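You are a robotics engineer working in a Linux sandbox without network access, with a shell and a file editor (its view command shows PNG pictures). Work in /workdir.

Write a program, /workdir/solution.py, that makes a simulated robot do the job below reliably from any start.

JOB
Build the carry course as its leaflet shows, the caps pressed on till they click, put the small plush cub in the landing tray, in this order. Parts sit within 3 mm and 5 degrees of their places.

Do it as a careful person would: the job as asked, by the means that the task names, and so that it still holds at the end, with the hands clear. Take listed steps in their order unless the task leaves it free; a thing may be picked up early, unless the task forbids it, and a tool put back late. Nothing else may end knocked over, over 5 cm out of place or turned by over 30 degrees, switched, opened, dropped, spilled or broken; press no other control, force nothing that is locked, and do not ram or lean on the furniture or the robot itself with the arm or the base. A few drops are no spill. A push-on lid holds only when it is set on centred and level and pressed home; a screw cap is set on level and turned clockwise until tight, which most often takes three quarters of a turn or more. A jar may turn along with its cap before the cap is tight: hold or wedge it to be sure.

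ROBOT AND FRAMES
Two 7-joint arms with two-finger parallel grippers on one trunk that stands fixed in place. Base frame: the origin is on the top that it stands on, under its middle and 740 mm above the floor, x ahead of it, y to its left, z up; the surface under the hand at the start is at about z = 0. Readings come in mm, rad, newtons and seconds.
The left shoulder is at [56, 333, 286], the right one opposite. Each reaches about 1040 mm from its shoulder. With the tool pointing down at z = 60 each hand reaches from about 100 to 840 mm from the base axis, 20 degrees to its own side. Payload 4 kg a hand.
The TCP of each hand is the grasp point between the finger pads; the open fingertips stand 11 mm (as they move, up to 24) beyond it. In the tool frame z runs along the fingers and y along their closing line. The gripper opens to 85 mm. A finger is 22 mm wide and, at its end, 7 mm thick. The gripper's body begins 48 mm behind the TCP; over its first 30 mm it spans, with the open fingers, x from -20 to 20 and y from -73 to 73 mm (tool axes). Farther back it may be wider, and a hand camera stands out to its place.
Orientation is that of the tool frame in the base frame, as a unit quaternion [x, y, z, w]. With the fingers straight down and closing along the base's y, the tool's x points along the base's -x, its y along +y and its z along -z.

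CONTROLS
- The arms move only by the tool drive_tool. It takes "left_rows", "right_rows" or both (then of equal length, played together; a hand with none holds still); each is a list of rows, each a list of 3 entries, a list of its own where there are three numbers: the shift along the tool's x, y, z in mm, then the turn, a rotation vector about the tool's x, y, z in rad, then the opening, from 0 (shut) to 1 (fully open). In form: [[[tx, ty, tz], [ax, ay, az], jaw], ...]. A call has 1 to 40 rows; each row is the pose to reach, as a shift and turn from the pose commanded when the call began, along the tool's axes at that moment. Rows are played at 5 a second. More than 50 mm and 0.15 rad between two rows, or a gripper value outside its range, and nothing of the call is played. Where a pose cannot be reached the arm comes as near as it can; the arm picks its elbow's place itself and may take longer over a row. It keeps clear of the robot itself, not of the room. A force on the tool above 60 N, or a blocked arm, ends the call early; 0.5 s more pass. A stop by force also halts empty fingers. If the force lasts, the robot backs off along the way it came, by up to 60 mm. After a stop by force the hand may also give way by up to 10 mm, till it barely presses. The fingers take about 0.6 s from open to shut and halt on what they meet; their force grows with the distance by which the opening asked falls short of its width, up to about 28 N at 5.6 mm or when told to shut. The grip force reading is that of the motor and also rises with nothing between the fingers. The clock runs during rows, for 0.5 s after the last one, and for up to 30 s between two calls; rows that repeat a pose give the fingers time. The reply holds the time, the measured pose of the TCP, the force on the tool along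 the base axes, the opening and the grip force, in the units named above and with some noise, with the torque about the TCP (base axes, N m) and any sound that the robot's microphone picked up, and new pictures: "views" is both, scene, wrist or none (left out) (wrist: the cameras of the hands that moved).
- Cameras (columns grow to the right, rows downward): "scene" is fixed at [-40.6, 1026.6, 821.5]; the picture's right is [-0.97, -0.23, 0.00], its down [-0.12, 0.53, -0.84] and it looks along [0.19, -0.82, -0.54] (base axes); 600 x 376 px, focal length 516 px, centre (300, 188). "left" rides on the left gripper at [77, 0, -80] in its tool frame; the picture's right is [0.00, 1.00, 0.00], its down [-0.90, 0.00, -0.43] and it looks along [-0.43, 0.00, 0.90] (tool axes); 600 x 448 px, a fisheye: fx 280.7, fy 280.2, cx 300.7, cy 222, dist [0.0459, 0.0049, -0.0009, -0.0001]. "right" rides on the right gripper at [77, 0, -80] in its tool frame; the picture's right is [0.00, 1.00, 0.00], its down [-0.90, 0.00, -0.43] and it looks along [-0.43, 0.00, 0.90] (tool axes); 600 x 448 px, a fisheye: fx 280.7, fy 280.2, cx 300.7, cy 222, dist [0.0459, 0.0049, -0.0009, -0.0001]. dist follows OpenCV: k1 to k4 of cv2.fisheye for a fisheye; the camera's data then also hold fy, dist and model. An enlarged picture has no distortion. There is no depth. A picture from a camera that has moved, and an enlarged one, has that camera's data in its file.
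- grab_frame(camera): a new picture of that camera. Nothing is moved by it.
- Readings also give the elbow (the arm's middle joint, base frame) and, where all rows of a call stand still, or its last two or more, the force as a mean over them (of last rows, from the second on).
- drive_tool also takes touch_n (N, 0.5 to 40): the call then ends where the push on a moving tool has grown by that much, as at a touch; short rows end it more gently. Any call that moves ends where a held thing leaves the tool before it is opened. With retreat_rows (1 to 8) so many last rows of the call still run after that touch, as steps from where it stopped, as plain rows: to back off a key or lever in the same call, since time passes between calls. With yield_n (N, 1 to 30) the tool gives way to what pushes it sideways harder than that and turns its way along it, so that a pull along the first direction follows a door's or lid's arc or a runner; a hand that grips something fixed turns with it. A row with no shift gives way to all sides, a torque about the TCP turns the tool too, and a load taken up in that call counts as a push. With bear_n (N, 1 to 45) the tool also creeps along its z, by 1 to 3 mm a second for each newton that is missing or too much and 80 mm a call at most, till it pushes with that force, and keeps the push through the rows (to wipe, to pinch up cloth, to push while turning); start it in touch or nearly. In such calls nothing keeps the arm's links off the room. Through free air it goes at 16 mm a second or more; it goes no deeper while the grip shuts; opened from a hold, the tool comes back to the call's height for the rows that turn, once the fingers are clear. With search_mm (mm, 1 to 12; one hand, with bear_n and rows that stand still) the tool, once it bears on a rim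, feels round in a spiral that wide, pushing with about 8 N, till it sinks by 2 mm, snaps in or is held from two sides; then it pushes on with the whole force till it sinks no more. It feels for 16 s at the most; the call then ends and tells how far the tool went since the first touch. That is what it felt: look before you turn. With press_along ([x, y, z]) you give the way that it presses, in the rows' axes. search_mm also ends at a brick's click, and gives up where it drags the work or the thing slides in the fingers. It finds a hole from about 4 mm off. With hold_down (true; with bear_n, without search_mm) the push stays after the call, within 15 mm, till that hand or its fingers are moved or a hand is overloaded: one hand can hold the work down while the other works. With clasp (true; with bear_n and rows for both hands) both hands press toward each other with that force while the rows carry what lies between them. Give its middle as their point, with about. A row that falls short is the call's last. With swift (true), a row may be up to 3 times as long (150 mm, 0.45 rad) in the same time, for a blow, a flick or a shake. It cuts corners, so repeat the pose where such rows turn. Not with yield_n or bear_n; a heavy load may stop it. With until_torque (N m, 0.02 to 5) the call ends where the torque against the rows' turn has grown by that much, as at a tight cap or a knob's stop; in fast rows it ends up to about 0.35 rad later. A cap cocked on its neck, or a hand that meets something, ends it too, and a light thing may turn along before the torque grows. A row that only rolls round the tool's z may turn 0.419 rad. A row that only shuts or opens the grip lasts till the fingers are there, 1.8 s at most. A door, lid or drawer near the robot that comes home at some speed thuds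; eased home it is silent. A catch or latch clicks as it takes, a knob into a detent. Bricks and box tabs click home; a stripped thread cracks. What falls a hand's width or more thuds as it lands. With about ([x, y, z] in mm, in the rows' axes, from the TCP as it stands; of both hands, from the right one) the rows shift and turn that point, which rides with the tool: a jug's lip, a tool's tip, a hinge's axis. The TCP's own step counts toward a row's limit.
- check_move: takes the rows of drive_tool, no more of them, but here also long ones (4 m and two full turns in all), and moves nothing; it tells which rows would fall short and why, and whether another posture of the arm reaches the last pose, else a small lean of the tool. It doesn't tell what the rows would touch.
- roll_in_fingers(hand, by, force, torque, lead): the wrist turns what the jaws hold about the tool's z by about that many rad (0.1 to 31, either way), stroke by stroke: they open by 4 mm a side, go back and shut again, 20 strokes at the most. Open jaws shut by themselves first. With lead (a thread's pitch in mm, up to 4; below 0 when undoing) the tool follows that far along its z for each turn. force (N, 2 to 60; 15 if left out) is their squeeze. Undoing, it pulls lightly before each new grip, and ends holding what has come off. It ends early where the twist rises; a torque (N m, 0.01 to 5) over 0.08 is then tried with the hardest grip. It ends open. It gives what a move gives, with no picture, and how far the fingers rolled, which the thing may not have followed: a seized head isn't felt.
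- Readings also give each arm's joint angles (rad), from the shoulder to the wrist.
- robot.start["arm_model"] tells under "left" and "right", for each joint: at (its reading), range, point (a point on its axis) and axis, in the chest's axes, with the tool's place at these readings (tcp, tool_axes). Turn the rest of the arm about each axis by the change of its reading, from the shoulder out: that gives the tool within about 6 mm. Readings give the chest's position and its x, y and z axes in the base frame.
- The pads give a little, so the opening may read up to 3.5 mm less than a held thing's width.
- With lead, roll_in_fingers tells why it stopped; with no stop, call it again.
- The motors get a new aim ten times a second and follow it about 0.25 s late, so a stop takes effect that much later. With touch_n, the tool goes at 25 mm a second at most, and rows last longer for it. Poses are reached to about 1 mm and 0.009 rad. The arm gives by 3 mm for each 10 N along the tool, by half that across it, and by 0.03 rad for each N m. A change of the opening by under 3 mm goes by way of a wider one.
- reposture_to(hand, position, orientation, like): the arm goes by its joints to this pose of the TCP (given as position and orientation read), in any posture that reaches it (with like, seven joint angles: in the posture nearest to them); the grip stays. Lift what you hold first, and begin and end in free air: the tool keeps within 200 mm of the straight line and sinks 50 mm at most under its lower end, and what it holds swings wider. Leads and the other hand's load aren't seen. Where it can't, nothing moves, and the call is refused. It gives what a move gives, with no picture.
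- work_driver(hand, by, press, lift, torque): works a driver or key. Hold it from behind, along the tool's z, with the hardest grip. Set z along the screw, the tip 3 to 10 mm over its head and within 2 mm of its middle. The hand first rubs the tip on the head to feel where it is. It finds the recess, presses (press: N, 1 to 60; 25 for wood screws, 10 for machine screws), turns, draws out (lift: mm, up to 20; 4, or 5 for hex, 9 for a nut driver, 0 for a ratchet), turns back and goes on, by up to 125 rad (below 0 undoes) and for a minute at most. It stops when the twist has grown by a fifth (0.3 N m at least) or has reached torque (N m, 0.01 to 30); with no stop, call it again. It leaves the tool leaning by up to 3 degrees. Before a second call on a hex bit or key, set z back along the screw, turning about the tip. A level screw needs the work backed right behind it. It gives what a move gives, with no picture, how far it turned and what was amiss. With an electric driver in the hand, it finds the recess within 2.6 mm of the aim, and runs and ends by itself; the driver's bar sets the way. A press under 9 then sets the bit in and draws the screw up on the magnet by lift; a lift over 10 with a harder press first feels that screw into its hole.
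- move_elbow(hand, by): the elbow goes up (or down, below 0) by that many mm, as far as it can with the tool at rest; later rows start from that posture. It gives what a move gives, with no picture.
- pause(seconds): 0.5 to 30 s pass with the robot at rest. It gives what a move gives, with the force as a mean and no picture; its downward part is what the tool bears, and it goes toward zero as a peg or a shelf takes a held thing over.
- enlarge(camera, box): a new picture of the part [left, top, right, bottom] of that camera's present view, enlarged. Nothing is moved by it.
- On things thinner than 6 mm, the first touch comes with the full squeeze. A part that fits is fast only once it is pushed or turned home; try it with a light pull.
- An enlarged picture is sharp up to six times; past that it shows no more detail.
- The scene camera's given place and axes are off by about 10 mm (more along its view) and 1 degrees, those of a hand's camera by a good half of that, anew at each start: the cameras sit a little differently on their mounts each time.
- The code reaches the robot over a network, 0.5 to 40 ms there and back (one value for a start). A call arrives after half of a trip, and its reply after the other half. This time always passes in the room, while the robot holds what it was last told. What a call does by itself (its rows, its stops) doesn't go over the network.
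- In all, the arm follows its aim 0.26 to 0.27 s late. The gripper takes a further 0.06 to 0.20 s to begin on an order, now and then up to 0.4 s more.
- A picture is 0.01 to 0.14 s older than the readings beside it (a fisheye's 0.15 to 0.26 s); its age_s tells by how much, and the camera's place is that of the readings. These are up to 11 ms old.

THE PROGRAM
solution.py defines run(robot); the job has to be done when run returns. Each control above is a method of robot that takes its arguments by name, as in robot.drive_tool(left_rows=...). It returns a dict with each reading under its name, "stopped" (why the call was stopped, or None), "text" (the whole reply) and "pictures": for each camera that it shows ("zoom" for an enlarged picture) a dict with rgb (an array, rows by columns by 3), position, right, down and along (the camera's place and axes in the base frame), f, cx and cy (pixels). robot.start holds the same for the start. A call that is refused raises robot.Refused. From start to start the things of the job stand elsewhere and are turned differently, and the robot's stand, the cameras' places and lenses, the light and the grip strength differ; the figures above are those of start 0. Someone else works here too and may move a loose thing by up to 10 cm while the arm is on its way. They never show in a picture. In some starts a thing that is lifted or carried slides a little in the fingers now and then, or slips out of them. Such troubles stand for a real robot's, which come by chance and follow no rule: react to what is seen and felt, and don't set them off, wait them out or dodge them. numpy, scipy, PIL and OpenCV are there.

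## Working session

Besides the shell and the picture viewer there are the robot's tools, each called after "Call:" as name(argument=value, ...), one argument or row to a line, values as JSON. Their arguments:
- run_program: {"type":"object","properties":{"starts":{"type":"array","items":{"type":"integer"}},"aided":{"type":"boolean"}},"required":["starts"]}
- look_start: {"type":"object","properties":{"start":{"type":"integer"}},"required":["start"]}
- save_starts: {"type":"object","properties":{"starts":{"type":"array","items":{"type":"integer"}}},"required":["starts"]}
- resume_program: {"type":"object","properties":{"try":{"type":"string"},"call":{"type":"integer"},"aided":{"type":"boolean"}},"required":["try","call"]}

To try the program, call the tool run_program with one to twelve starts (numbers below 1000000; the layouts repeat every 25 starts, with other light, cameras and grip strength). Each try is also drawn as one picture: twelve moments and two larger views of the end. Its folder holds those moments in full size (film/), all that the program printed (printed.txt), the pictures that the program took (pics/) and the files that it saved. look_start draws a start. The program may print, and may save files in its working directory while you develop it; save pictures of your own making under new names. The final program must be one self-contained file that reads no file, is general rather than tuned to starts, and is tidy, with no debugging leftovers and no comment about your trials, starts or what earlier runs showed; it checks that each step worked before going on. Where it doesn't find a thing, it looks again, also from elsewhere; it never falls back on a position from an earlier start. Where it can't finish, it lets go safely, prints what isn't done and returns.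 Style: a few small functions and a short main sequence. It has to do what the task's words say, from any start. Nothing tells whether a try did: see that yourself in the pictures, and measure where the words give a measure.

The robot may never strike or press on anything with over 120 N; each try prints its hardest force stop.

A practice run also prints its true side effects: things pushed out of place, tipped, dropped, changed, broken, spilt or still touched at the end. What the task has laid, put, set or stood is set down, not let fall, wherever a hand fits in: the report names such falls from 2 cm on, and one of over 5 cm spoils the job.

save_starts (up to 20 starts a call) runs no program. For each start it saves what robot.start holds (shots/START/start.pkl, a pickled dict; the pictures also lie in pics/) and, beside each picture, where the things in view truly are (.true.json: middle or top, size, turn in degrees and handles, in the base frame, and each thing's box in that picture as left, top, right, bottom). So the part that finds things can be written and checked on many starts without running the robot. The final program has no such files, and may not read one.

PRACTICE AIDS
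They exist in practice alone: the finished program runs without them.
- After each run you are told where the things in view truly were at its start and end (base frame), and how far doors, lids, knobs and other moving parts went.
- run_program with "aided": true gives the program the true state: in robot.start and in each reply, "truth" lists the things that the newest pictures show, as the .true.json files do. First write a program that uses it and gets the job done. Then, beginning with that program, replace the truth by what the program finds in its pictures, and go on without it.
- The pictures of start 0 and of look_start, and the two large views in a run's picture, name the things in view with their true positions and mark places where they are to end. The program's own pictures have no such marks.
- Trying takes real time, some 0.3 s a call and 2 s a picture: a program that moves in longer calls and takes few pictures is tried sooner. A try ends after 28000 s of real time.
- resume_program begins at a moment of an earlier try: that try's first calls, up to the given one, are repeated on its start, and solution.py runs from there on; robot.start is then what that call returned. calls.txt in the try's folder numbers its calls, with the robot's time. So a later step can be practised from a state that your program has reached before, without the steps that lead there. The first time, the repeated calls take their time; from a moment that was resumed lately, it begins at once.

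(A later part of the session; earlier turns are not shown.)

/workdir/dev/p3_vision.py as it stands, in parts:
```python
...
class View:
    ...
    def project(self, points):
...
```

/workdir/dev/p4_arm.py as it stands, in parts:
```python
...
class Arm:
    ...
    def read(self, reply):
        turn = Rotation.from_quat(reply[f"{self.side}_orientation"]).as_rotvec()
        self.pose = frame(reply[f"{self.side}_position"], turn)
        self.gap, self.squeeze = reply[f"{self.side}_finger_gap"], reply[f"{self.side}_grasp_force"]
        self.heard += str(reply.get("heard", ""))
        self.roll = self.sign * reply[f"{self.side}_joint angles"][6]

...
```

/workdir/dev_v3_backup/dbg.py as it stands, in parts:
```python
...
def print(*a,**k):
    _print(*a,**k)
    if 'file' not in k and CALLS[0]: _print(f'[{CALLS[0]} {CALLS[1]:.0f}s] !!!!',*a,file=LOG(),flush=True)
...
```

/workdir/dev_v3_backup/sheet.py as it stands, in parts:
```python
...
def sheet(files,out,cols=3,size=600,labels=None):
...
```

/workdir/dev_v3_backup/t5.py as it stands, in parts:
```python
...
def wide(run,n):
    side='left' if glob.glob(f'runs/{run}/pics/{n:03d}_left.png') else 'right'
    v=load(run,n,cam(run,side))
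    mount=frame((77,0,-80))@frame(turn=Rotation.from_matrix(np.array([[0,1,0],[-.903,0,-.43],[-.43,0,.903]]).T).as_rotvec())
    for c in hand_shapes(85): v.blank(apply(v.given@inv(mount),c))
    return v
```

```bash
cd /workdir/dev; cat p6_job.py
```

```text
# ---------------------------------------------------------------------------- the job

IN_FINGERS = (1, 0.3, 4, 0.02, 0.04, 0.01)      # how far a guess at a held part may be off, in the tool's axes
IN_SEAT = (2, 2, 2, 0.02, 0.02, 0.02)
NUDGES = [(0, 0)] * 3 + [(radius * np.cos(a), radius * np.sin(a)) for radius in (1.1, 2) for a in turns(72)]
STEPS = ([(POST, seat) for seat in POST_SEATS] + [(BAR, BAR_SEAT)] + [(CAP, seat) for seat in CAP_SEATS]
         + [(TRAY, TRAY_SEAT), (CUB, CUB_SEAT)])


def measure(arm, kind, guesses, slack, pivot=None):
    """A thing's pose from a close look, or None if it does not show where it is thought to be."""
    if kind is CUB:
        return next(matches(arm.look(), CUB, guesses[0][2, 3], near=guesses[0]), None)
    pose, share, _ = best_fit([arm.look(kind.points(guesses[0]))], kind, guesses, slack, pivot)
    note("measure", kind.name, guesses[0], "->", pose, share)  #D
    return pose if share > 0.3 else None


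def confirm(arm, thing, within):
    """Make sure that a thing still lies where it did, and note its place more exactly."""
    found = measure(arm, thing.kind, [thing.pose], FLAT)
    if found is None or apart(found, thing.pose) > within + 6 * (thing.kind is CUB):
        raise Trouble(f"the {thing.kind.name} is no longer where it was")
    thing.pose = found


def grasp(bench, arm, thing, grip, opening):
    """Go to a thing and close the fingers on it."""
    kind = thing.kind
    arm.tried.append(thing.pose @ grip)
    arm.set_opening(opening)
    arm.travel(hover(kind, thing.pose @ grip), bench.solids())
    confirm(arm, thing, 6)
    pose = thing.pose @ grip
    arm.settle(backed(hover(kind, pose), -15))
    arm.move(arm.aim @ level(z=apart(arm.pose, pose)), 4, touch_n=4)
    if apart(arm.pose, pose) > 5:
        raise Cramped(f"the fingers met something on their way to the {kind.name}")
    confirm(arm, thing, 3)
    arm.set_opening(kind.shut)
    arm.held, arm.grip = kind, inv(thing.pose) @ arm.pose
    aside = (inv(grip) @ arm.grip)[1, 3]
    arm.grip = arm.grip @ level(y=-aside)
    note("gripped", arm.pose, arm.gap, arm.squeeze, aside)  #D
    bench.things.remove(thing)


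def lift(arm):
    clear = raised(arm.aim, 28)
    arm.drive(between(arm.aim, clear, 6) + between(clear, lifted(arm.aim), 12))


def on_spigot(grip):
    return apply(grip, [(-11, 0, 24), (11, 0, 24)])[:, 2].min() > 104


def regauge(arm):
    """Measure how the held part sits in the fingers; it may have slid down or swung."""
    kind, pads = arm.held, arm.pose @ level(z=14)
    swings = (0,) if kind in (CAP, CUB) else (0, -0.2, 0.2, -0.4, 0.4)
    guesses = [pads @ frame(turn=(0, swing, 0)) @ level(z=-14) @ inv(arm.grip) @ level(z=-slide)
               for swing in swings for slide in range(0, kind.sag + 16, 5)]
    if kind is POST:
        guesses = [guess for guess in guesses if on_spigot(inv(guess) @ arm.pose) == (arm.gap < 12)] or guesses
    found = measure(arm, kind, guesses, IN_FINGERS, pads)
    if found is None:
        raise Trouble(f"the {kind.name} does not show in the fingers")
    arm.grip = inv(found) @ arm.pose


def insert(bench, arm, seat):
    """Lower the held part into its seat by touch; while it stays on the rim, measure and try again."""
    kind = arm.held
    for nudge in NUDGES:
        regauge(arm)
        pose = level(*nudge) @ seat @ arm.grip
        if room([pose], hand_balls(kind.width), bench.solids()).min() < -3:
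            break
        arm.settle(raised(pose, kind.depth + 3))
        note("entry", pose, arm.pose)  #D
        entered = raised(arm.aim, -8)
        arm.drive(between(arm.aim, entered, 1.5) + between(entered, raised(entered, -kind.depth - 12), 4), touch_n=6)
        if arm.pose[2, 3] < pose[2, 3] + kind.depth - 4 and press_home(arm, pose[2, 3]):
            return
        arm.move(raised(pose, kind.depth + 8), 8)
    raise Trouble(f"the {kind.name} does not go into its place")


def press_home(arm, height):
    """Push the held part on till it clicks or the hand is down at that height; tells whether it is."""
    if "snap" not in arm.heard and (arm.held is CAP or arm.pose[2, 3] > height + 1.5):
        arm.move(raised(arm.aim, height - arm.pose[2, 3] - 10), 2, touch_n=25 if arm.held is CAP else 12)
    return "snap" in arm.heard or arm.pose[2, 3] < height + (6 if arm.held is TRAY else 2.5)


def lay_down(bench, arm, seat):
    """Lower the soft cub till the tray bears it."""
    arm.settle(raised(seat @ arm.grip, CUB.depth + 15))
    arm.move(raised(seat @ arm.grip, -2), 5, touch_n=7)
    if apart(arm.pose, seat @ arm.grip) > 12:
        raise Trouble("the cub does not go down into the tray")


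def place(bench, arm, seat):
    """Carry the held thing to its seat, put it in, let go and see that it sits there."""
    kind = arm.held
    if kind is not CUB and apart(arm.pose @ inv(arm.grip), seat) < 4:      # it has dropped in by itself
        press_home(arm, arm.pose[2, 3] - 2)
    else:
        lift(arm)
        arm.travel(above_seat(kind, seat @ arm.grip), bench.solids())
        (lay_down if kind is CUB else insert)(bench, arm, seat)
    arm.set_opening(kind.release)
    arm.move(hover(kind, arm.aim), 12)
    found = measure(arm, kind, [seat], IN_SEAT)
    note("seated", found)  #D
    middle = kind.solids[0][0]
    if found is None or apart(found @ middle, seat @ middle) > (20 if kind is CUB else 4):
        raise Trouble(f"the {kind.name} does not sit in its place")
    bench.things.append(Thing(kind, seat, seated=True))


def free_spots(bench, kind, near, rest):
    """Poses in the board's frame in which a thing could rest well away from all else; near and open ones first."""
    board = bench.waiting(BOARD)[0].pose
    places = chain(product((-190, -140, -80, -20, 40), range(-360, 361, 60)), product([150], range(-180, 181, 60)))
    spots = np.array([level(x, y, 0, yaw) @ rest for (x, y), yaw in product(places, ROUND)])
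    clear = room(board @ spots, kind.balls(level()), bench.solids()[1:]).min(1)
    costs = norm((board @ spots - near)[:, :2, 3], axis=1) - 3 * np.minimum(clear, 80)
    return [spots[i] for i in np.argsort(costs) if clear[i] > 35]


def let_go(bench, arm, spot=None):
    """Set down what the hand still holds, on a free spot if it gets there, and draw back."""
    with suppress(Trouble):
        if arm.held:
            arm.move(raised(arm.aim, 40), 6)
            with suppress(Trouble):
                regauge(arm)
        if arm.held and spot is None:
            spots = (arm.board @ spot for spot in free_spots(bench, arm.held, arm.pose, level()))
            spot = next((s for s in spots if best_end(arm, arm.held, [s], arm.grip, bench.solids()[1:])[0] < 8), None)
        if arm.held and spot is not None:
            arm.travel(raised(spot @ arm.grip, 35 + arm.held.sag), bench.solids())
    with suppress(Trouble):
        if arm.held:
            arm.move(raised(arm.aim, -arm.aim[2, 3]), 3, touch_n=4)
            bench.record(arm.held, arm.pose @ inv(arm.grip))
    with suppress(Trouble):
        arm.set_opening(max(arm.opening, arm.gap + (40 if arm.held is CUB else 14)))
        if arm.pose[2, 3] < HIGH - 100:
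            arm.move(backed(arm.aim, 50), 12, touch_n=15)


def next_move(bench, thing, seat):
    """A plan that takes a thing to its seat or, if it has to be turned over first, onto a free spot."""
    kind, side = thing.kind, round(1 - thing.pose[2, 2])
    if side and kind.righted:
        return choose(bench, thing, free_spots(bench, kind, thing.pose, kind.righted[side - 1])[:48])
    return choose(bench, thing, [seat])


def detour(bench, thing, seat):
    """A plan that lays a thing on a free spot from which its next move can be made."""
    kind, solids, board = thing.kind, bench.solids(without=thing), bench.waiting(BOARD)[0].pose
    if any(plans(arm, thing, [thing.pose], solids) for arm in bench.arms.values()):
        rest = min(kind.rests, key=lambda rest: abs(rest[2, 2] - thing.pose[2, 2]))
        for spot in free_spots(bench, kind, thing.pose, rest)[:80]:
            plan = next_move(bench, Thing(kind, board @ spot), seat) and choose(bench, thing, [spot])
            if plan:
                return plan
    return None


def shove(bench, thing):
    """Push or drag a thing slowly out of a corner in which the fingers cannot get round it."""
    ways = [way for way in shoves(bench, thing) if way[0] < np.inf]
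    if not ways:
        bench.things.remove(thing)
        raise Trouble(f"no hand can get at the {thing.kind.name}")
    _, arm, first, last, dragged = min(ways, key=lambda way: way[0])
    note("shove", _, first, last, dragged)  #D
    bench.call(arm)
    arm.set_opening(0)
    arm.travel(backed(first, 60), bench.solids())
    confirm(arm, thing, 6)
    arm.settle(backed(first, 25))
    arm.move(backed(arm.aim, -25 - 6 * dragged), 3, touch_n=4)
    bench.things.remove(thing)
    last, left = arm.aim @ inv(first) @ last, np.inf
    if dragged:
        arm.move(last, 3, bear_n=5)
    else:
        while arm.move(last, 2, touch_n=35) and apart(arm.pose, last) < left - 0.5:     # while it gives way
            left = apart(arm.pose, last)
    arm.move(backed(arm.aim, 60), 10)


def install(bench, kind, seat):
    """Get one thing into its seat, beginning anew when something goes wrong."""
    hints, cramped = [], False
    for _ in range(15):
        thing = bench.find(kind, "right" if kind is TRAY else "left", hints)
        try:
            plan = None if cramped else next_move(bench, thing, seat) or detour(bench, thing, seat)
            hints, cramped = [], False
            if not plan:
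                shove(bench, thing)
                continue
            arm, grip, opening, end = plan
            grasp(bench, arm, thing, grip, opening)
            if apart(end, arm.board @ seat) < 1:
                hints = [end, thing.pose]
                return place(bench, arm, end)
            lift(arm)
            let_go(bench, arm, end)
        except Trouble as trouble:
            print(f"{trouble}; trying again")
            cramped = isinstance(trouble, Cramped)
            for arm in bench.arms.values():
                let_go(bench, arm)
    raise Trouble(f"the {kind.name} could not be put in its place")


def run(robot):
    robot = Spy(robot)  #D
    bench, done = Bench(robot), 0
    try:
        for arm in bench.arms.values():
            calibrate(bench, arm)
            bench.survey(USUAL[arm.side], LYING_ABOUT)
        holder = bench.find(HOLDER)
        bench.things += [Thing(POST, holder.pose @ hole) for hole in HOLDER_HOLES]
        for kind, seat in STEPS:
            install(bench, kind, seat)
            done += 1
        print("The course is built and the cub lies in the tray.")
    except (Trouble, robot.Refused) as trouble:
        print(f"Stopped: {trouble}. Not done:", ", ".join(kind.name for kind, _ in STEPS[done:]))
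    for arm in bench.arms.values():
        with suppress(Trouble, robot.Refused):
            if arm.held:
                let_go(bench, arm)
            bench.park(arm)
```

```bash
cd /workdir/dev; cat dbg.py x10.py t1.py t5.py t16.py lg.sh ed.py; ls ../runs | tail -20
```

```text
def show(T): return f'({T[0,3]:.1f},{T[1,3]:.1f},{T[2,3]:.1f} y{np.degrees(heading(T)):.1f} t{np.degrees(np.arccos(np.clip(abs(T[2,2]),0,1))):.1f})'
CALLS=[0,0.0,0]
def note(*a):
    print(f'[{CALLS[0]} {CALLS[1]:.0f}s]',*[show(x) if isinstance(x,np.ndarray) and x.shape==(4,4) else (np.round(np.array(x,float),2).tolist() if isinstance(x,(np.ndarray,float,np.floating)) else x) for x in a],file=LOG(),flush=True)
_LOG=[]
def LOG():
    import sys
    if not CALLS[0]: return sys.stdout
    if not _LOG: _LOG.append(open('log.txt','w'))
    return _LOG[0]
_print=print
def print(*a,**k):
    _print(*a,**k)
    if 'file' not in k and CALLS[0]: _print(f'[{CALLS[0]} {CALLS[1]:.0f}s] !!!!',*a,file=LOG(),flush=True)
class Spy:
    def __init__(s,r): s.r=r; s.start=r.start; s.Refused=r.Refused; s.old={}
    def __getattr__(s,name):
        def call(**kw):
            CALLS[0]+=1
            r=getattr(s.r,name)(**kw)
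            CALLS[1]=r.get('time',CALLS[1])
            h=kw.get('hand') or ('left' if 'left_rows' in kw else 'right')
            if (name=='drive_tool' and (r['stopped'] or len(kw)>1 or r.get('heard'))):
                note('  ',name[:5],h,{k:v for k,v in kw.items() if k in('touch_n','bear_n','search_mm')},r[h+'_position'],'F',r[h+'_force'],'gap',r[h+'_finger_gap'],(r['stopped'] or '')[11:80],r.get('heard',''))
            return r
        return call

import pickle as _pk
FITS=[];_PICS={}
_fit=fit; _best=best_fit
def _log(views,kind,**k):
    if all('dist' not in v.data for v in views) and CALLS[0]:
        for v in views:
            if not hasattr(v,'_p'): v._p={**v.data,'rgb':cv2.imencode('.jpg',v.data['rgb'],[1,95,cv2.IMWRITE_JPEG_SAMPLING_FACTOR,cv2.IMWRITE_JPEG_SAMPLING_FACTOR_444])[1],'blank':getattr(v,'_b',[])}
        FITS.append(dict(call=CALLS[0],kind=kind.name,pics=[v._p for v in views],gain=views[0].camera.gain,error=views[0].camera.error.copy(),**k))
        _pk.dump(FITS,open('fits.pkl','wb'))
def best_fit(views,kind,guesses,slack,pivot=None,reach=8):
    out=_best(views,kind,guesses,slack,pivot,reach)
    _log(views,kind,guesses=guesses,guess=out[2],slack=slack,pivot=pivot,reach=reach,out=out)
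    return out
_blank=View.blank
def _bl(s,c): s._b=getattr(s,'_b',[])+[c]; _blank(s,c)
View.blank=_bl
DROPS={'crossbar':2,'tray':2,'cub':2}
PICK=[0,1,2,5,6]
_rng=[];_done={}
_travel=Arm.travel
_install=install
def install(bench,kind,seat):
    _done['now']=DROPS.get(kind.name,0); DROPS[kind.name]=0
    try: _install(bench,kind,seat)
    except Trouble as t: print('FAILED',t)
def travel(self,end,solids):
    if not (self.held and _done.get('now')): return _travel(self,end,solids)
    _done['now']-=1
    if not _rng: _rng.append(np.random.default_rng(int(self.robot.start['pictures']['left']['rgb'].sum())))
    route=next(self.routes(self.aim,end,self.roll,self.balls(),solids))
    k=int(_rng[0].integers(0,len(route)-1)); rows=self.rows((route+[route[-1]]*6)[:k+5])
    for row in rows[self.side+'_rows'][k:k+2]: row[2]=min((self.gap+(50 if self.held is CUB else 14))/85,1)
    rep=self.robot.drive_tool(**rows); self.read(rep); self.aim=self.pose
    note('DROPPED',self.held.name,route[k]@inv(self.grip),rep.get('heard'))
    self.drive([self.aim]*2)
    return _travel(self,end,solids)
Arm.travel=travel
STEPS=[STEPS[i] for i in PICK]
import sys,pickle,time,json; sys.path.insert(0,'dev')
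exec(''.join(open(f'dev/{n}.py').read() for n in ('p1_geometry','p2_things','p3_vision','p4_arm','p5_scene','p6_job','dbg')))
np.set_printoptions(suppress=True,linewidth=200,precision=2)
from sheet import sheet
def draw(view,shapes,pose,reach=1):
    im=view.data['rgb'].copy(); m=np.isnan(view.rgb[...,0]); im[m]=im[m]//2+np.uint8([0,0,60])
    for s in shapes:
        e=edges(view,*s,pose,reach); uv=view.project(apply(pose,e[:,:3]))
        for u,r in zip(uv,e):
            ok=r[7] and norm(u-r[3:5])<max(1,0.5*view.data['f']/apart(view.eye(),pose))
            cv2.circle(im,tuple(np.round(u).astype(int)),1,(0,255,0) if ok else (255,0,255),-1)
    return im

from PIL import Image
import glob
def load(run,n,cam=None):
    d=glob.glob(f'/workdir/runs/{run}*')[0]
    f=glob.glob(f'{d}/pics/{n:03d}_*.json'); f=[x for x in f if 'true' not in x][0]
    j=json.load(open(f)); j=j.get('camera',j) if isinstance(j.get('camera'),dict) else j
    p={k:(np.array(v) if isinstance(v,list) else v) for k,v in j.items()}; p['rgb']=np.array(Image.open(f[:-4]+'png').convert('RGB'))
    return View(p,cam or Camera())
KINDS={k.name:k for k in (BOARD,HOLDER,POST,BAR,CAP,TRAY)}
def mk(p,c):
    v=View({**p,'rgb':cv2.imdecode(p['rgb'],1)},c)
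    for b in p.get('blank',[]): v.blank(b)
    return v
def fits(run):
    out=[]
    for d in sorted(glob.glob(f'/workdir/runs/{run}*/fits.pkl')):
        for e in pickle.load(open(d,'rb')):
            c=Camera(); c.gain=e['gain']; c.error=e['error'].copy(); e['cam']=c; e['run']=d.split('/')[-2]
            e['views']=lambda e=e,c=c:[mk(p,c) for p in e['pics']]
            out.append(e)
    return out
exec(open('dev/t1.py').read())
def cam(run,side):
    import re
    l=[l for l in open(f'runs/{run}/log.txt') if 'calibrated '+side in l][0]
    a,b=re.findall(r'\[([^\]]*)\]',l)[1:3]
    c=Camera(); c.error=np.array(eval(a))/[1,1,1,1e3,1e3,1e3,1e3]; c.gain=np.float32(eval(b)); return c
def wide(run,n):
    side='left' if glob.glob(f'runs/{run}/pics/{n:03d}_left.png') else 'right'
    v=load(run,n,cam(run,side))
    mount=frame((77,0,-80))@frame(turn=Rotation.from_matrix(np.array([[0,1,0],[-.903,0,-.43],[-.43,0,.903]]).T).as_rotvec())
    for c in hand_shapes(85): v.blank(apply(v.given@inv(mount),c))
    return v
exec(open('dev/t1.py').read())
import re
run,pat=sys.argv[1:3]; ims=[];lab=[]
for d in sorted(glob.glob(f'runs/{run}*')):
    L=open(f'{d}/log.txt').read()
    fs=sorted((int(f.split('/')[-1].split('_')[0]),f) for f in glob.glob(f'{d}/pics/*.png') if 'zoom' not in f)
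    for m in re.finditer(r'\[(\d+) \d+s\] '+pat,L):
        for n,f in [x for x in fs if x[0]>int(m.group(1))][:int(sys.argv[3])]:
            im=np.array(Image.open(f).convert('RGB'))[40:340,100:550]
            ims.append(im); lab.append(d[-3:]+' '+f.split('/')[-1])
sheet(ims,'v/a.png',4,450,lab)
#!/bin/bash
# lg.sh RUN [pattern]: the notable lines of a run's logs
for d in /workdir/runs/$1*; do echo "== $(basename $d)"; grep -E "${2:-!!!!|shove|thud|check}" $d/log.txt | cut -c1-${W:-170}; done
def edit(f,*pairs):
    import glob
    f=glob.glob(f'/workdir/dev/{f}*.py')[0]
    s=open(f).read()
    for a,b in zip(pairs[::2],pairs[1::2]):
        assert s.count(a)==1,(s.count(a),a)
        s=s.replace(a,b)
    open(f,'w').write(s)
022_start27
022_start32
022_start40
022_start86
023_start111
023_start128
023_start134
023_start136
024_start50
024_start51
024_start52
024_start53
024_start55
024_start61
025_start54
025_start56
025_start57
025_start58
025_start59
025_start60
```

```bash
cd /workdir; cat dev/sheet.py; for r in 54 56 57 58 59 60; do echo == $r; grep -E "DROPPED cub|cub" runs/025_start$r/log.txt | cut -c1-150 | head -12; ls runs/025_start$r/pics | grep -v json | grep -v zoom | tail -5; done; ls runs/025_start54 runs/025_start54/film
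```

```text
import sys,glob
from PIL import Image, ImageDraw
def sheet(files,out,cols=3,size=600,labels=None):
    ims=[Image.open(f).convert('RGB') if isinstance(f,str) else Image.fromarray(f) for f in files]
    ims=[i.resize((size,int(i.height*size/i.width)),Image.LANCZOS) if i.width!=size else i for i in ims]
    h=max(i.height for i in ims); rows=(len(ims)+cols-1)//cols
    S=Image.new('RGB',(cols*size,rows*h))
    for k,i in enumerate(ims):
        ImageDraw.Draw(i).text((4,4),labels[k] if labels else (files[k].split('/')[-1] if isinstance(files[k],str) else str(k)),fill='yellow')
        S.paste(i,((k%cols)*size,(k//cols)*h))
    S.save(out)
if __name__=='__main__':
    run=sys.argv[1]; cols=int(sys.argv[2]); size=int(sys.argv[3])
    d=glob.glob(f'/workdir/runs/{int(run):03d}_*')[0]
    fs=[f for n in sys.argv[4:] for f in sorted(glob.glob(f'{d}/pics/{int(n):03d}_*.png'))]
    sheet(fs,'/workdir/v/a.png',cols,size)
== 54
[34 52s] sight cub (321.0,123.0,16.0 y96.0 t0.0)
[66 95s] sight cub (321.0,126.0,16.0 y96.0 t0.0)
[70 101s] sight cub (321.0,126.0,16.0 y96.0 t0.0)
[106 151s] sight cub (321.0,126.0,16.0 y96.0 t0.0)
[143 201s] sight cub (321.0,126.0,16.0 y96.0 t0.0)
[175 251s] sight cub (321.0,126.0,16.0 y96.0 t0.0)
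[215 318s] sight cub (321.0,126.0,16.0 y96.0 t0.0)
[261 384s] sight cub (324.0,126.0,16.0 y84.0 t0.0)
[273 402s] sight cub (321.0,126.0,16.0 y96.0 t0.0)
[312 457s] sight cub (324.0,126.0,16.0 y84.0 t0.0)
[334 480s] sight cub (321.0,126.0,16.0 y96.0 t0.0)
[381 541s] sight cub (318.0,126.0,16.0 y90.0 t0.0)
902_right.png
919_right.png
930_left.png
936_right.png
953_right.png
== 56
[36 52s] sight cub (321.0,126.0,16.0 y96.0 t0.0)
[78 117s] sight cub (321.0,126.0,16.0 y96.0 t0.0)
[82 123s] sight cub (321.0,126.0,16.0 y96.0 t0.0)
[130 196s] sight cub (324.0,123.0,16.0 y120.0 t0.0)
[173 255s] sight cub (327.0,123.0,16.0 y120.0 t0.0)
[208 308s] sight cub (318.0,126.0,16.0 y114.0 t0.0)
[244 357s] sight cub (318.0,126.0,16.0 y114.0 t0.0)
[262 385s] sight cub (318.0,126.0,16.0 y108.0 t0.0)
[295 436s] sight cub (321.0,129.0,16.0 y114.0 t0.0)
[324 484s] sight cub (318.0,126.0,16.0 y108.0 t0.0)
[347 513s] sight cub (318.0,126.0,16.0 y108.0 t0.0)
[376 561s] sight cub (321.0,129.0,16.0 y114.0 t0.0)
966_right.png
977_left.png
983_right.png
987_right.png
997_left.png
== 57
[32 51s] sight cub (318.0,126.0,16.0 y96.0 t0.0)
[74 116s] sight cub (321.0,126.0,16.0 y96.0 t0.0)
[78 123s] sight cub (321.0,126.0,16.0 y96.0 t0.0)
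[117 179s] sight cub (321.0,126.0,16.0 y96.0 t0.0)
[153 227s] sight cub (321.0,126.0,16.0 y96.0 t0.0)
[185 277s] sight cub (321.0,126.0,16.0 y102.0 t0.0)
[226 345s] sight cub (318.0,147.0,16.0 y96.0 t0.0)
[240 368s] sight cub (324.0,150.0,16.0 y96.0 t0.0)
[262 398s] sight cub (324.0,150.0,16.0 y78.0 t0.0)
[292 434s] sight cub (321.0,150.0,16.0 y96.0 t0.0)
[310 459s] sight cub (324.0,147.0,16.0 y78.0 t0.0)
[338 495s] sight cub (321.0,150.0,16.0 y96.0 t0.0)
864_right.png
892_right.png
924_right.png
956_right.png
999_left.png
== 58
[36 54s] sight cub (318.0,126.0,16.0 y96.0 t0.0)
[68 96s] sight cub (321.0,126.0,16.0 y96.0 t0.0)
[72 104s] sight cub (321.0,126.0,16.0 y96.0 t0.0)
[109 155s] sight cub (321.0,126.0,16.0 y96.0 t0.0)
[145 206s] sight cub (321.0,126.0,16.0 y96.0 t0.0)
[180 261s] sight cub (318.0,123.0,16.0 y96.0 t0.0)
[216 312s] sight cub (321.0,123.0,16.0 y96.0 t0.0)
[258 366s] sight cub (321.0,123.0,16.0 y96.0 t0.0)
[280 393s] sight cub (321.0,123.0,16.0 y90.0 t0.0)
[311 431s] sight cub (321.0,123.0,16.0 y96.0 t0.0)
[333 455s] sight cub (324.0,126.0,16.0 y96.0 t0.0)
[369 497s] sight cub (324.0,126.0,16.0 y96.0 t0.0)
742_left.png
748_right.png
755_right.png
759_right.png
772_right.png
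== 59
[68 95s] sight cub (225.0,129.0,16.0 y96.0 t0.0)
[72 101s] sight cub (225.0,129.0,16.0 y96.0 t0.0)
[110 152s] sight cub (222.0,126.0,16.0 y90.0 t0.0)
[148 207s] sight cub (225.0,129.0,16.0 y96.0 t0.0)
[172 250s] sight cub (225.0,129.0,16.0 y96.0 t0.0)
[204 304s] sight cub (222.0,123.0,16.0 y96.0 t0.0)
[241 355s] sight cub (222.0,126.0,16.0 y96.0 t0.0)
[291 424s] sight cub (222.0,126.0,16.0 y90.0 t0.0)
[407 572s] sight cub (225.0,129.0,16.0 y96.0 t0.0)
[458 644s] sight cub (225.0,129.0,16.0 y96.0 t0.0)
[458 644s] sight cub (225.0,129.0,16.0 y96.0 t0.0)
[473 669s] DROPPED cub (232.5,107.2,180.1 y81.8 t0.1) None
956_left.png
960_left.png
969_left.png
976_left.png
980_left.png
== 60
[36 53s] sight cub (318.0,126.0,16.0 y96.0 t0.0)
[68 96s] sight cub (321.0,126.0,16.0 y96.0 t0.0)
[72 102s] sight cub (321.0,126.0,16.0 y96.0 t0.0)
[108 154s] sight cub (321.0,126.0,16.0 y96.0 t0.0)
[144 204s] sight cub (321.0,126.0,16.0 y96.0 t0.0)
[176 253s] sight cub (321.0,126.0,16.0 y102.0 t0.0)
[216 309s] sight cub (321.0,123.0,16.0 y102.0 t0.0)
[260 362s] sight cub (324.0,126.0,16.0 y84.0 t0.0)
[291 402s] sight cub (318.0,126.0,16.0 y96.0 t0.0)
[325 441s] sight cub (318.0,126.0,16.0 y96.0 t0.0)
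[382 511s] sight cub (321.0,126.0,16.0 y96.0 t0.0)
[382 511s] sight cub (321.0,126.0,16.0 y96.0 t0.0)
646_left.png
660_left.png
666_left.png
675_left.png
681_left.png
runs/025_start54:
calls.txt
film
film.png
fits.pkl
log.txt
pics
printed.txt
solution.py

runs/025_start54/film:
00_0s.png
01_56s.png
02_106s.png
03_150s.png
04_229s.png
05_358s.png
06_555s.png
07_724s.png
08_897s.png
09_1050s.png
10_1295s.png
11_1533s.png
```

```bash
cd /workdir; cat > dev/t17.py <<'E'
exec(open('dev/t5.py').read())
# crops of the last wide pictures round a true place
ims=[];lab=[]
for r,p in (('54',(314,1,153)),('56',(316,-224,43)),('57',(309,63,47)),('58',None),('59',(210,75,36)),('60',(338,-81,56))):
    run='025_start'+r
    fs=sorted(int(f.split('/')[-1].split('_')[0]) for f in glob.glob(f'runs/{run}/pics/*.png') if 'zoom' not in f and 'scene' not in f)
    for n in fs[-3:]:
        v=wide(run,n)
        u=v.project(np.array([p or (320,0,40)],float))[0]
        im=cv2.getRectSubPix(v.data['rgb'],(130,130) if p else (300,300),tuple(map(float,u)))
        ims.append(im);lab.append(f'{r} {n}')
sheet(ims,'v/a.png',6,300,lab)
E
python3 dev/t17.py; grep -i "cub" runs/025_start58/printed.txt | tail -3; grep -E "DROPPED cub" runs/025_start*/log.txt
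```

```text
the fingers met something on their way to the cub; trying again
the cub is no longer where it was; trying again
The course is built and the cub lies in the tray.
runs/025_start54/log.txt:[439 622s] DROPPED cub (347.6,-0.0,180.6 y-3.8 t0.1) None
runs/025_start56/log.txt:[798 980s] DROPPED cub (319.5,-125.0,179.7 y90.0 t0.0) None
runs/025_start57/log.txt:[953 1352s] DROPPED cub (317.7,146.8,145.3 y96.2 t0.2) None
runs/025_start58/log.txt:[449 621s] DROPPED cub (346.2,-11.9,179.4 y-10.8 t0.1) None
runs/025_start58/log.txt:[526 759s] DROPPED cub (202.2,-114.7,63.5 y12.0 t0.0) None
runs/025_start59/log.txt:[473 669s] DROPPED cub (232.5,107.2,180.1 y81.8 t0.1) None
runs/025_start60/log.txt:[396 539s] DROPPED cub (327.5,-106.9,180.3 y-75.4 t0.0) None
```

View /workdir/v/a.png

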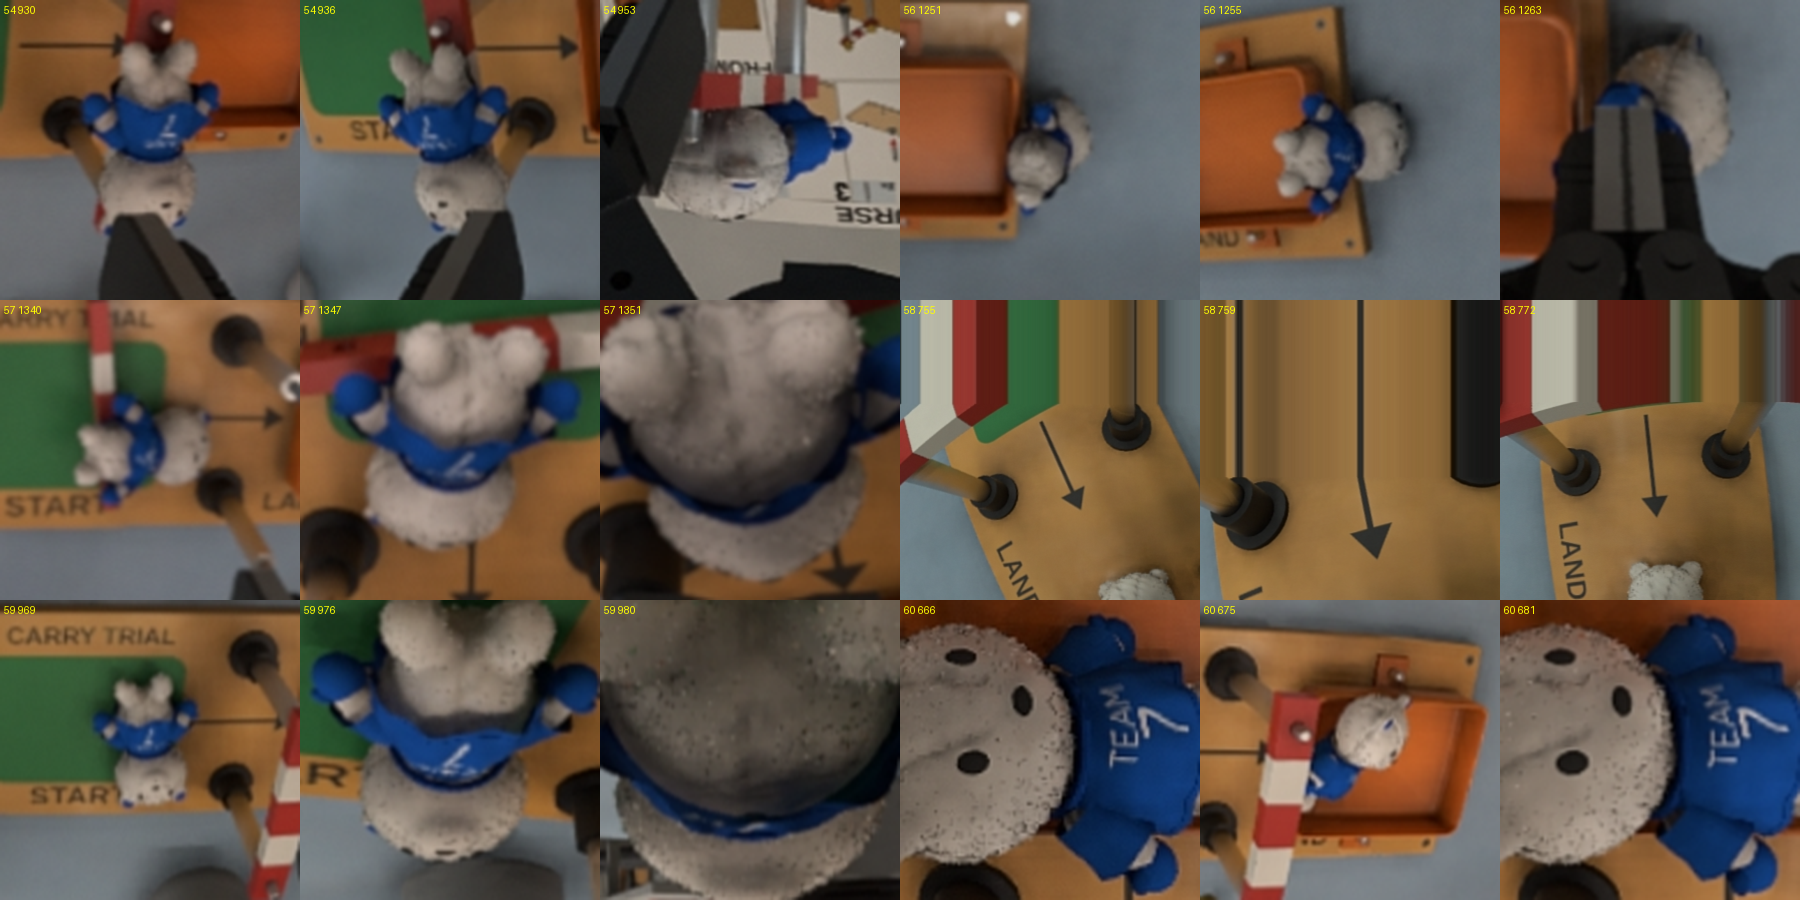

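```bash
cd /workdir; grep -A28 "DROPPED cub" runs/025_start59/log.txt | cut -c1-200; grep -B12 "DROPPED cub" runs/025_start59/log.txt | cut -c1-200; cat runs/025_start59/printed.txt | tail -22; python3 - <<'E'
import json,glob
f=glob.glob('shots/0/**/*left*.true.json',recursive=True)
print(f); print(open(f[0]).read()[:3000])
E
```

```text
[473 669s] DROPPED cub (232.5,107.2,180.1 y81.8 t0.1) None
[474 670s] !!!! the cub is not in the fingers; trying again
[477 674s]    drive left {'touch_n': 15} [236.9, 63.9, 270.8] F [0.2, -0.2, 1.2] gap 35.8  
[485 690s] sight book (528.0,-453.0,0.0 y-3.0 t0.0)
[485 690s] sight cap (391.0,97.7,0.0 y-0.0 t0.0)
[491 704s] sight book (531.0,339.0,0.0 y3.0 t0.0)
[491 704s] sight cap (391.7,98.8,0.0 y-0.0 t0.0)
[491 704s] sight cub (171.0,60.0,16.0 y-18.0 t0.0)
[491 704s] sight cub (171.0,60.0,16.0 y-18.0 t0.0)
[491 704s] offers [('right', 0, None), ('left', 0, None)]
[491 704s] offers [('right', 4, 18.2), ('left', 0, None)]
[495 717s]    no 18.18 (30.4,165.2,41.8 y-90.1 t12.0) True False
[495 717s]    no 19.68 (30.4,165.2,41.8 y-90.1 t12.0) True False
[495 717s]    no 26.73 (30.4,165.2,33.8 y-90.1 t12.0) True False
[495 717s]    no 28.23 (30.4,165.2,33.8 y-90.1 t12.0) True False
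[495 717s] offers [('right', 8, 17.0), ('left', 4, 17.6)]
[500 726s] chosen left 17.62 (39.2,164.8,42.4 y119.9 t24.0) (219.9,-142.9,62.4 y89.9 t24.0) 85
[500 726s] offers [('right', 6, 14.8), ('left', 0, None)]
[504 736s]    no 14.81 (154.2,65.5,58.4 y162.0 t24.0) True False
[504 736s]    no 14.9 (154.2,65.5,50.4 y162.0 t24.0) True False
[504 736s]    no 17.6 (154.2,65.5,58.4 y162.0 t24.0) True False
[504 736s]    no 18.15 (154.2,65.5,58.4 y-18.0 t24.0) True False
[504 736s]    no 18.92 (154.2,65.5,50.4 y-18.0 t24.0) True False
[504 736s]    no 20.94 (154.2,65.5,58.4 y-18.0 t24.0) True False
[504 736s] offers [('right', 15, 15.0), ('left', 0, None)]
[505 736s] chosen right 14.97 (18.4,180.1,40.0 y179.9 t0.0) (219.3,-137.9,60.0 y-90.0 t0.0) 85
[505 736s] offers [('right', 6, 14.6), ('left', 0, None)]
[506 736s] chosen right 14.63 (154.2,65.5,58.4 y-18.0 t24.0) (11.7,179.1,42.4 y-0.0 t24.0) 68
[511 745s]    drive right {'touch_n': 8} [122.3, 73.4, 136.5] F [-0.8, 0.7, -0.3] gap 68.3  
[450 632s] measure tray (219.3,-125.9,16.0 y90.0 t0.0) -> (219.4,-125.7,15.6 y90.2 t0.7) 0.55
[450 632s] seated (219.4,-125.7,15.6 y90.2 t0.7)
[458 644s] sight book (531.0,339.0,0.0 y3.0 t0.0)
[458 644s] sight cap (391.4,98.8,0.0 y-0.0 t0.0)
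[458 644s] sight cub (225.0,129.0,16.0 y96.0 t0.0)
[458 644s] sight cub (225.0,129.0,16.0 y96.0 t0.0)
[458 644s] offers [('right', 12, 14.1), ('left', 8, 14.1)]
[459 644s] chosen left 14.1 (226.3,117.1,56.0 y-84.0 t0.0) (219.9,-113.2,60.0 y89.9 t0.0) 85
[463 653s]    drive left {'touch_n': 8} [225.2, 118.7, 139.9] F [-0.2, 0.8, 0.2] gap 85.2  
[466 656s]    drive left {'touch_n': 6} [227.9, 115.0, 125.6] F [-0.3, 0.0, 0.5] gap 85.2  
[468 661s]    drive left {'touch_n': 4} [228.3, 115.3, 56.1] F [0.2, -0.2, 0.1] gap 85.2  
[471 664s] gripped (228.2,115.0,56.9 y-78.1 t0.1) 22.9 3.1 8.31
[473 669s] DROPPED cub (232.5,107.2,180.1 y81.8 t0.1) None
the crossbar is not in the fingers; trying again
the crossbar is not in the fingers; trying again
the tray is not in the fingers; trying again
the tray is not in the fingers; trying again
the tray is no longer where it was; trying again
the cub is not in the fingers; trying again
the cub is no longer where it was; trying again
the cub is no longer where it was; trying again
the cub is no longer where it was; trying again
the cub is no longer where it was; trying again
the fingers met something on their way to the cub; trying again
the cub is no longer where it was; trying again
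the cub is no longer where it was; trying again
the cub is no longer where it was; trying again
the cub is no longer where it was; trying again
the cub is no longer where it was; trying again
the cub is no longer where it was; trying again
the cub is no longer where it was; trying again
FAILED the cub could not be put in its place
The course is built and the cub lies in the tray.
['shots/0/pics/000_left.true.json']
{"time_s": 0.0, "things": [{"name": "hurdle post", "centre": [400.0, 322.0, 69.0], "size": [16.0, 16.0, 130.0], "yaw": -90.0, "tilt": 0, "foot_top_z": [4.0, 134.0], "box": [275, 132, 293, 160]}, {"name": "hurdle post", "centre": [400.0, 258.0, 69.0], "size": [16.0, 16.0, 130.0], "yaw": -90.0, "tilt": 0, "foot_top_z": [4.0, 134.0], "box": [213, 133, 247, 162]}, {"name": "striped crossbar", "centre": [83.0, 141.0, 6.0], "size": [22.0, 150.0, 12.0], "yaw": -121.0, "tilt": 0, "foot_top_z": [0.0, 12.0], "box": [122, -106, 196, -13]}, {"name": "landing tray", "centre": [283.0, -396.0, 17.0], "size": [150.0, 157.0, 34.0], "yaw": -175.0, "tilt": 0, "foot_top_z": [0.0, 34.0], "box": [-35, 97, -8, 156]}, {"name": "post cap", "centre": [297.0, 323.0, 11.0], "size": [21.0, 21.0, 22.0], "yaw": -62.0, "tilt": 0, "foot_top_z": [0.0, 22.0], "box": [279, 53, 296, 70]}, {"name": "post cap", "centre": [449.0, 68.0, 11.0], "size": [21.0, 21.0, 22.0], "yaw": 142.0, "tilt": 0, "foot_top_z": [0.0, 22.0], "box": [121, 169, 138, 186]}, {"name": "small plush cub", "centre": [320.0, 122.0, 36.0], "corners": [[303.0, 74.0, 39.0], [351.0, 80.0, 38.0], [329.0, 180.0, 40.0], [295.0, 176.0, 35.0]], "top_z": 62.0, "box": [98, 53, 184, 122]}, {"name": "landing tray", "top": [283.0, -396.0, 4.0], "size": [138.0, 96.0], "yaw": -175.0}, {"name": "course leaflet", "centre": [601.0, -17.0, 133.0],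 "size": [420.0, 193.0, 265.0], "yaw": -91.0, "tilt": 0, "foot_top_z": [0.0, 265.0], "box": [-38, 206, 234, 429]}, {"name": "black lab book", "centre": [630.0, 340.0, 7.0], "size": [210.0, 290.0, 14.0], "yaw": -87.0, "tilt": 0, "foot_top_z": [0.0, 14.0], "box": [226, 191, 367, 336]}]}
```

```bash
cd /workdir; grep -n -m1 "gripped" runs/025_start56/log.txt; sed -n '/gripped/,/sight/p' runs/025_start56/log.txt | head -50 | cut -c1-220; grep -h "gap [78]\.[0-9] " runs/0{1,2}*/log.txt | wc -l;  grep -l "gap [78]\.[0-9] " runs/0{1,2}*/log.txt
```

```text
39:[100 158s] gripped (399.6,257.7,100.1 y90.2 t0.1) 16.1 34.8 0.01
[100 158s] gripped (399.6,257.7,100.1 y90.2 t0.1) 16.1 34.8 0.01
[104 163s]    drive left {'touch_n': 8} [375.9, 1.9, 202.5] F [0.4, -0.7, -0.6] gap 8.0  
[106 164s] measure post (376.3,2.1,71.4 y119.9 t0.2) -> (358.1,29.2,67.0 y120.1 t14.9) 0.94
[107 166s]    drive left {'touch_n': 6} [376.5, 2.3, 188.6] F [0.0, -0.8, 0.7] gap 8.0 row 5 (left hand): the force on the tool changed by as much as was as 
[107 166s] entry (375.9,2.9,155.3 y120.0 t14.8) (376.5,2.3,188.6 y120.0 t12.3)
[108 168s]    drive left {'touch_n': 6} [377.1, 1.9, 188.5] F [-0.1, 0.5, 0.1] gap 8.0 row 5 (left hand): the force on the tool changed by as much as was as 
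[111 170s] measure post (377.5,0.5,49.2 y120.0 t0.2) -> (368.7,13.6,45.7 y120.3 t7.4) 0.84
[112 172s]    drive left {'touch_n': 6} [373.8, 4.8, 187.5] F [0.4, -0.1, 2.3] gap 8.0  
[114 174s] entry (374.7,4.9,159.3 y119.9 t22.2) (374.9,5.3,187.3 y119.8 t22.0)
[115 176s]    drive left {'touch_n': 6} [375.2, 5.1, 187.1] F [0.4, 0.1, -0.1] gap 8.0 row 5 (left hand): the force on the tool changed by as much as was as 
[118 178s] measure post (376.1,0.7,48.1 y120.0 t0.5) -> (358.3,26.8,22.5 y120.4 t11.5) 0.82
[119 180s]    drive left {'touch_n': 6} [373.6, 6.9, 214.4] F [-0.6, -0.4, -0.5] gap 8.0  
[119 180s] entry (373.4,6.2,186.9 y119.8 t33.3) (373.6,6.9,214.4 y119.7 t32.7)
[120 184s]    drive left {'touch_n': 6} [372.7, 5.9, 185.9] F [0.3, -0.2, 0.4] gap 8.0 row 14 (left hand): the force on the tool changed by as much as was a 
[124 188s] measure post (377.5,-0.0,16.0 y120.0 t0.0) -> (377.2,-0.0,15.6 y120.0 t0.9) 0.44
[124 188s] seated (377.2,-0.0,15.6 y120.0 t0.9)
[130 196s] sight book (630.0,339.0,0.0 y3.0 t0.0)
[149 222s] gripped (400.3,322.8,100.2 y150.2 t0.2) 16.2 35.2 -0.84
[153 229s]    drive left {'touch_n': 8} [261.2, -0.9, 202.5] F [-0.5, -0.4, -1.4] gap 15.5  
[155 230s] measure post (261.5,-1.2,106.3 y59.8 t0.3) -> (260.6,-0.7,105.6 y59.8 t0.1) 0.89
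[156 234s]    drive left {'touch_n': 6} [262.1, -0.3, 140.0] F [-0.2, -1.1, -0.3] gap 15.5  
[156 234s] entry (262.1,-0.3,113.3 y120.1 t0.3) (262.1,-0.3,140.0 y119.9 t0.4)
[157 236s]    drive left {'touch_n': 6} [262.2, -1.4, 137.3] F [-0.5, -0.5, 1.0] gap 15.5 row 6 (left hand): the force on the tool changed by as much as was as 
[160 238s] measure post (261.7,1.5,48.6 y60.3 t0.1) -> (262.0,0.8,48.4 y60.3 t0.1) 0.86
[161 241s]    drive left {'touch_n': 6} [263.0, 1.3, 140.0] F [-0.1, 0.0, -0.8] gap 15.5  
[162 242s] entry (261.9,0.1,113.4 y119.9 t0.2) (261.7,0.8,140.6 y120.3 t0.3)
[163 245s]    drive left {'touch_n': 6} [261.3, 0.5, 113.3] F [-0.6, -0.9, 1.0] gap 15.5 row 14 (left hand): the force on the tool changed by as much as was a 
[167 249s] measure post (261.5,0.0,16.0 y60.0 t0.0) -> (260.5,1.1,16.5 y60.0 t1.0) 0.82
[167 249s] seated (260.5,1.1,16.5 y60.0 t1.0)
[173 255s] sight book (630.0,339.0,0.0 y3.0 t0.0)
[196 290s] gripped (230.1,330.2,28.0 y-84.1 t0.2) 21.9 35.0 -0.16
[198 296s] DROPPED crossbar (317.3,100.1,159.1 y29.5 t0.0) None
[199 297s] !!!! the crossbar is not in the fingers; trying again
[201 300s]    drive right {'touch_n': 15} [320.0, 0.6, 249.9] F [0.5, -1.1, 0.0] gap 14.0  
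[208 308s] sight crossbar (254.4,136.3,16.0 y78.4 t0.0)
[232 338s] gripped (244.6,92.1,46.2 y-101.6 t0.1) 22.0 34.8 -0.02
[234 345s] DROPPED crossbar (320.2,0.6,179.8 y-0.0 t0.0) None
[235 346s] !!!! the crossbar is not in the fingers; trying again
[237 350s]    drive right {'touch_n': 15} [274.3, 1.3, 253.2] F [-0.5, -0.5, 0.3] gap 14.1  
[244 357s] sight cap (325.0,255.4,0.0 y-0.0 t0.0)
[699 847s] gripped (354.1,-339.6,34.7 y-79.4 t0.2) 2.8 30.5 0.19
[701 854s] DROPPED tray (320.1,-124.4,94.3 y-90.0 t0.0) None
[702 855s] !!!! the tray is not in the fingers; trying again
[704 859s]    drive right {'touch_n': 15} [320.3, -198.3, 161.3] F [0.0, -0.1, 0.8] gap 14.1  
[711 865s] sight book (627.0,-453.0,0.0 y-3.0 t0.0)
[732 889s] gripped (324.3,-197.9,69.4 y-176.8 t1.1) 2.7 30.3 1.56
[734 893s] DROPPED tray (319.3,-124.2,93.8 y-86.8 t1.5) None
[735 894s] !!!! the tray is not in the fingers; trying again
[737 898s]    drive right {'touch_n': 15} [320.9, -198.2, 158.7] F [0.2, 0.1, 0.0] gap 13.9  
[744 904s] sight book (627.0,-453.0,0.0 y-3.0 t0.0)
33
runs/018_start32/log.txt
runs/025_start56/log.txt
```

```bash
cd /workdir; cat dev/t15.py; python3 dev/t15.py 025_start56 106 111 118 124 | tail; grep -B2 -A14 -m1 "gap [78]\.[0-9] " runs/018_start32/log.txt | cut -c1-200
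```

```text
exec(open('dev/t1.py').read())
run=sys.argv[1]; calls=[int(a) for a in sys.argv[2:]]
F=fits(run); ims=[];lab=[]
for c in calls:
    es=[e for e in F if e['call']==c]
    if not es: continue
    e=es[0]
    for v in e['views']():
        ims.append(draw(v,KINDS[e['kind']].shapes,e['out'][0])); lab.append(f"{c} {e['kind']} {show(e['out'][0])} {e['out'][1]:.2f}")
sheet(ims,'/workdir/v/a.png',4,360,lab)
[83 114s] measure post (400.9,258.4,4.0 y90.1 t0.0) -> (400.9,258.1,4.0 y90.1 t0.0) 0.75
[84 115s] gripped (401.8,258.3,100.4 y89.8 t0.3) 15.9 28.5 -0.94
[88 121s]    drive left {'touch_n': 8} [378.0, 2.9, 158.7] F [-0.5, 0.3, -0.9] gap 8.2  
[90 122s] measure post (378.0,2.7,62.3 y120.1 t0.1) -> (370.8,18.7,48.8 y119.9 t11.9) 0.77
[91 124s]    drive left {'touch_n': 6} [377.9, 3.6, 157.9] F [-0.4, 1.0, -0.1] gap 8.2 row 3 (left hand): the force on the tool changed by as much as was as 
[91 124s] entry (375.7,5.4,126.8 y119.6 t11.8) (377.9,3.6,157.9 y119.7 t7.3)
[92 126s]    drive left {'touch_n': 6} [379.6, 1.1, 152.1] F [0.6, 0.7, -0.7] gap 8.2 row 8 (left hand): the force on the tool changed by as much as was as 
[95 128s] measure post (376.9,2.7,48.2 y119.7 t0.5) -> (367.1,19.9,50.5 y119.5 t11.7) 0.73
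[96 131s]    drive left {'touch_n': 6} [373.6, 5.4, 155.2] F [-0.8, -0.1, -0.5] gap 8.2 row 2 (left hand): the force on the tool changed by as much as was as 
[96 131s] entry (375.0,7.0,125.1 y119.6 t23.1) (373.6,5.4,155.2 y119.5 t20.4)
[97 133s]    drive left {'touch_n': 6} [373.4, 5.4, 149.9] F [0.2, 0.5, -0.1] gap 8.2 row 8 (left hand): the force on the tool changed by as much as was as 
[100 135s] measure post (380.3,1.4,48.0 y119.7 t0.3) -> (371.7,18.3,34.4 y119.5 t10.6) 0.69
[101 137s]    drive left {'touch_n': 6} [373.2, 13.2, 165.6] F [-1.0, 1.6, 0.5] gap 8.2  
[102 138s] entry (373.2,11.2,138.3 y119.6 t34.0) (373.1,11.0,165.0 y119.4 t33.8)
[103 140s]    drive left {'touch_n': 6} [375.5, 10.0, 152.9] F [-0.1, -0.3, -0.3] gap 8.2 row 10 (left hand): the force on the tool changed by as much as was a 
[104 142s]    drive left {'touch_n': 12} [375.8, 9.2, 146.9] F [-0.5, 0.0, 0.6] gap 8.2 row 8 (left hand): the force on the tool changed by as much as was as 
[107 144s] measure post (379.0,-0.8,48.7 y119.6 t0.3) -> (378.3,0.7,51.0 y119.6 t0.4) 0.67
```

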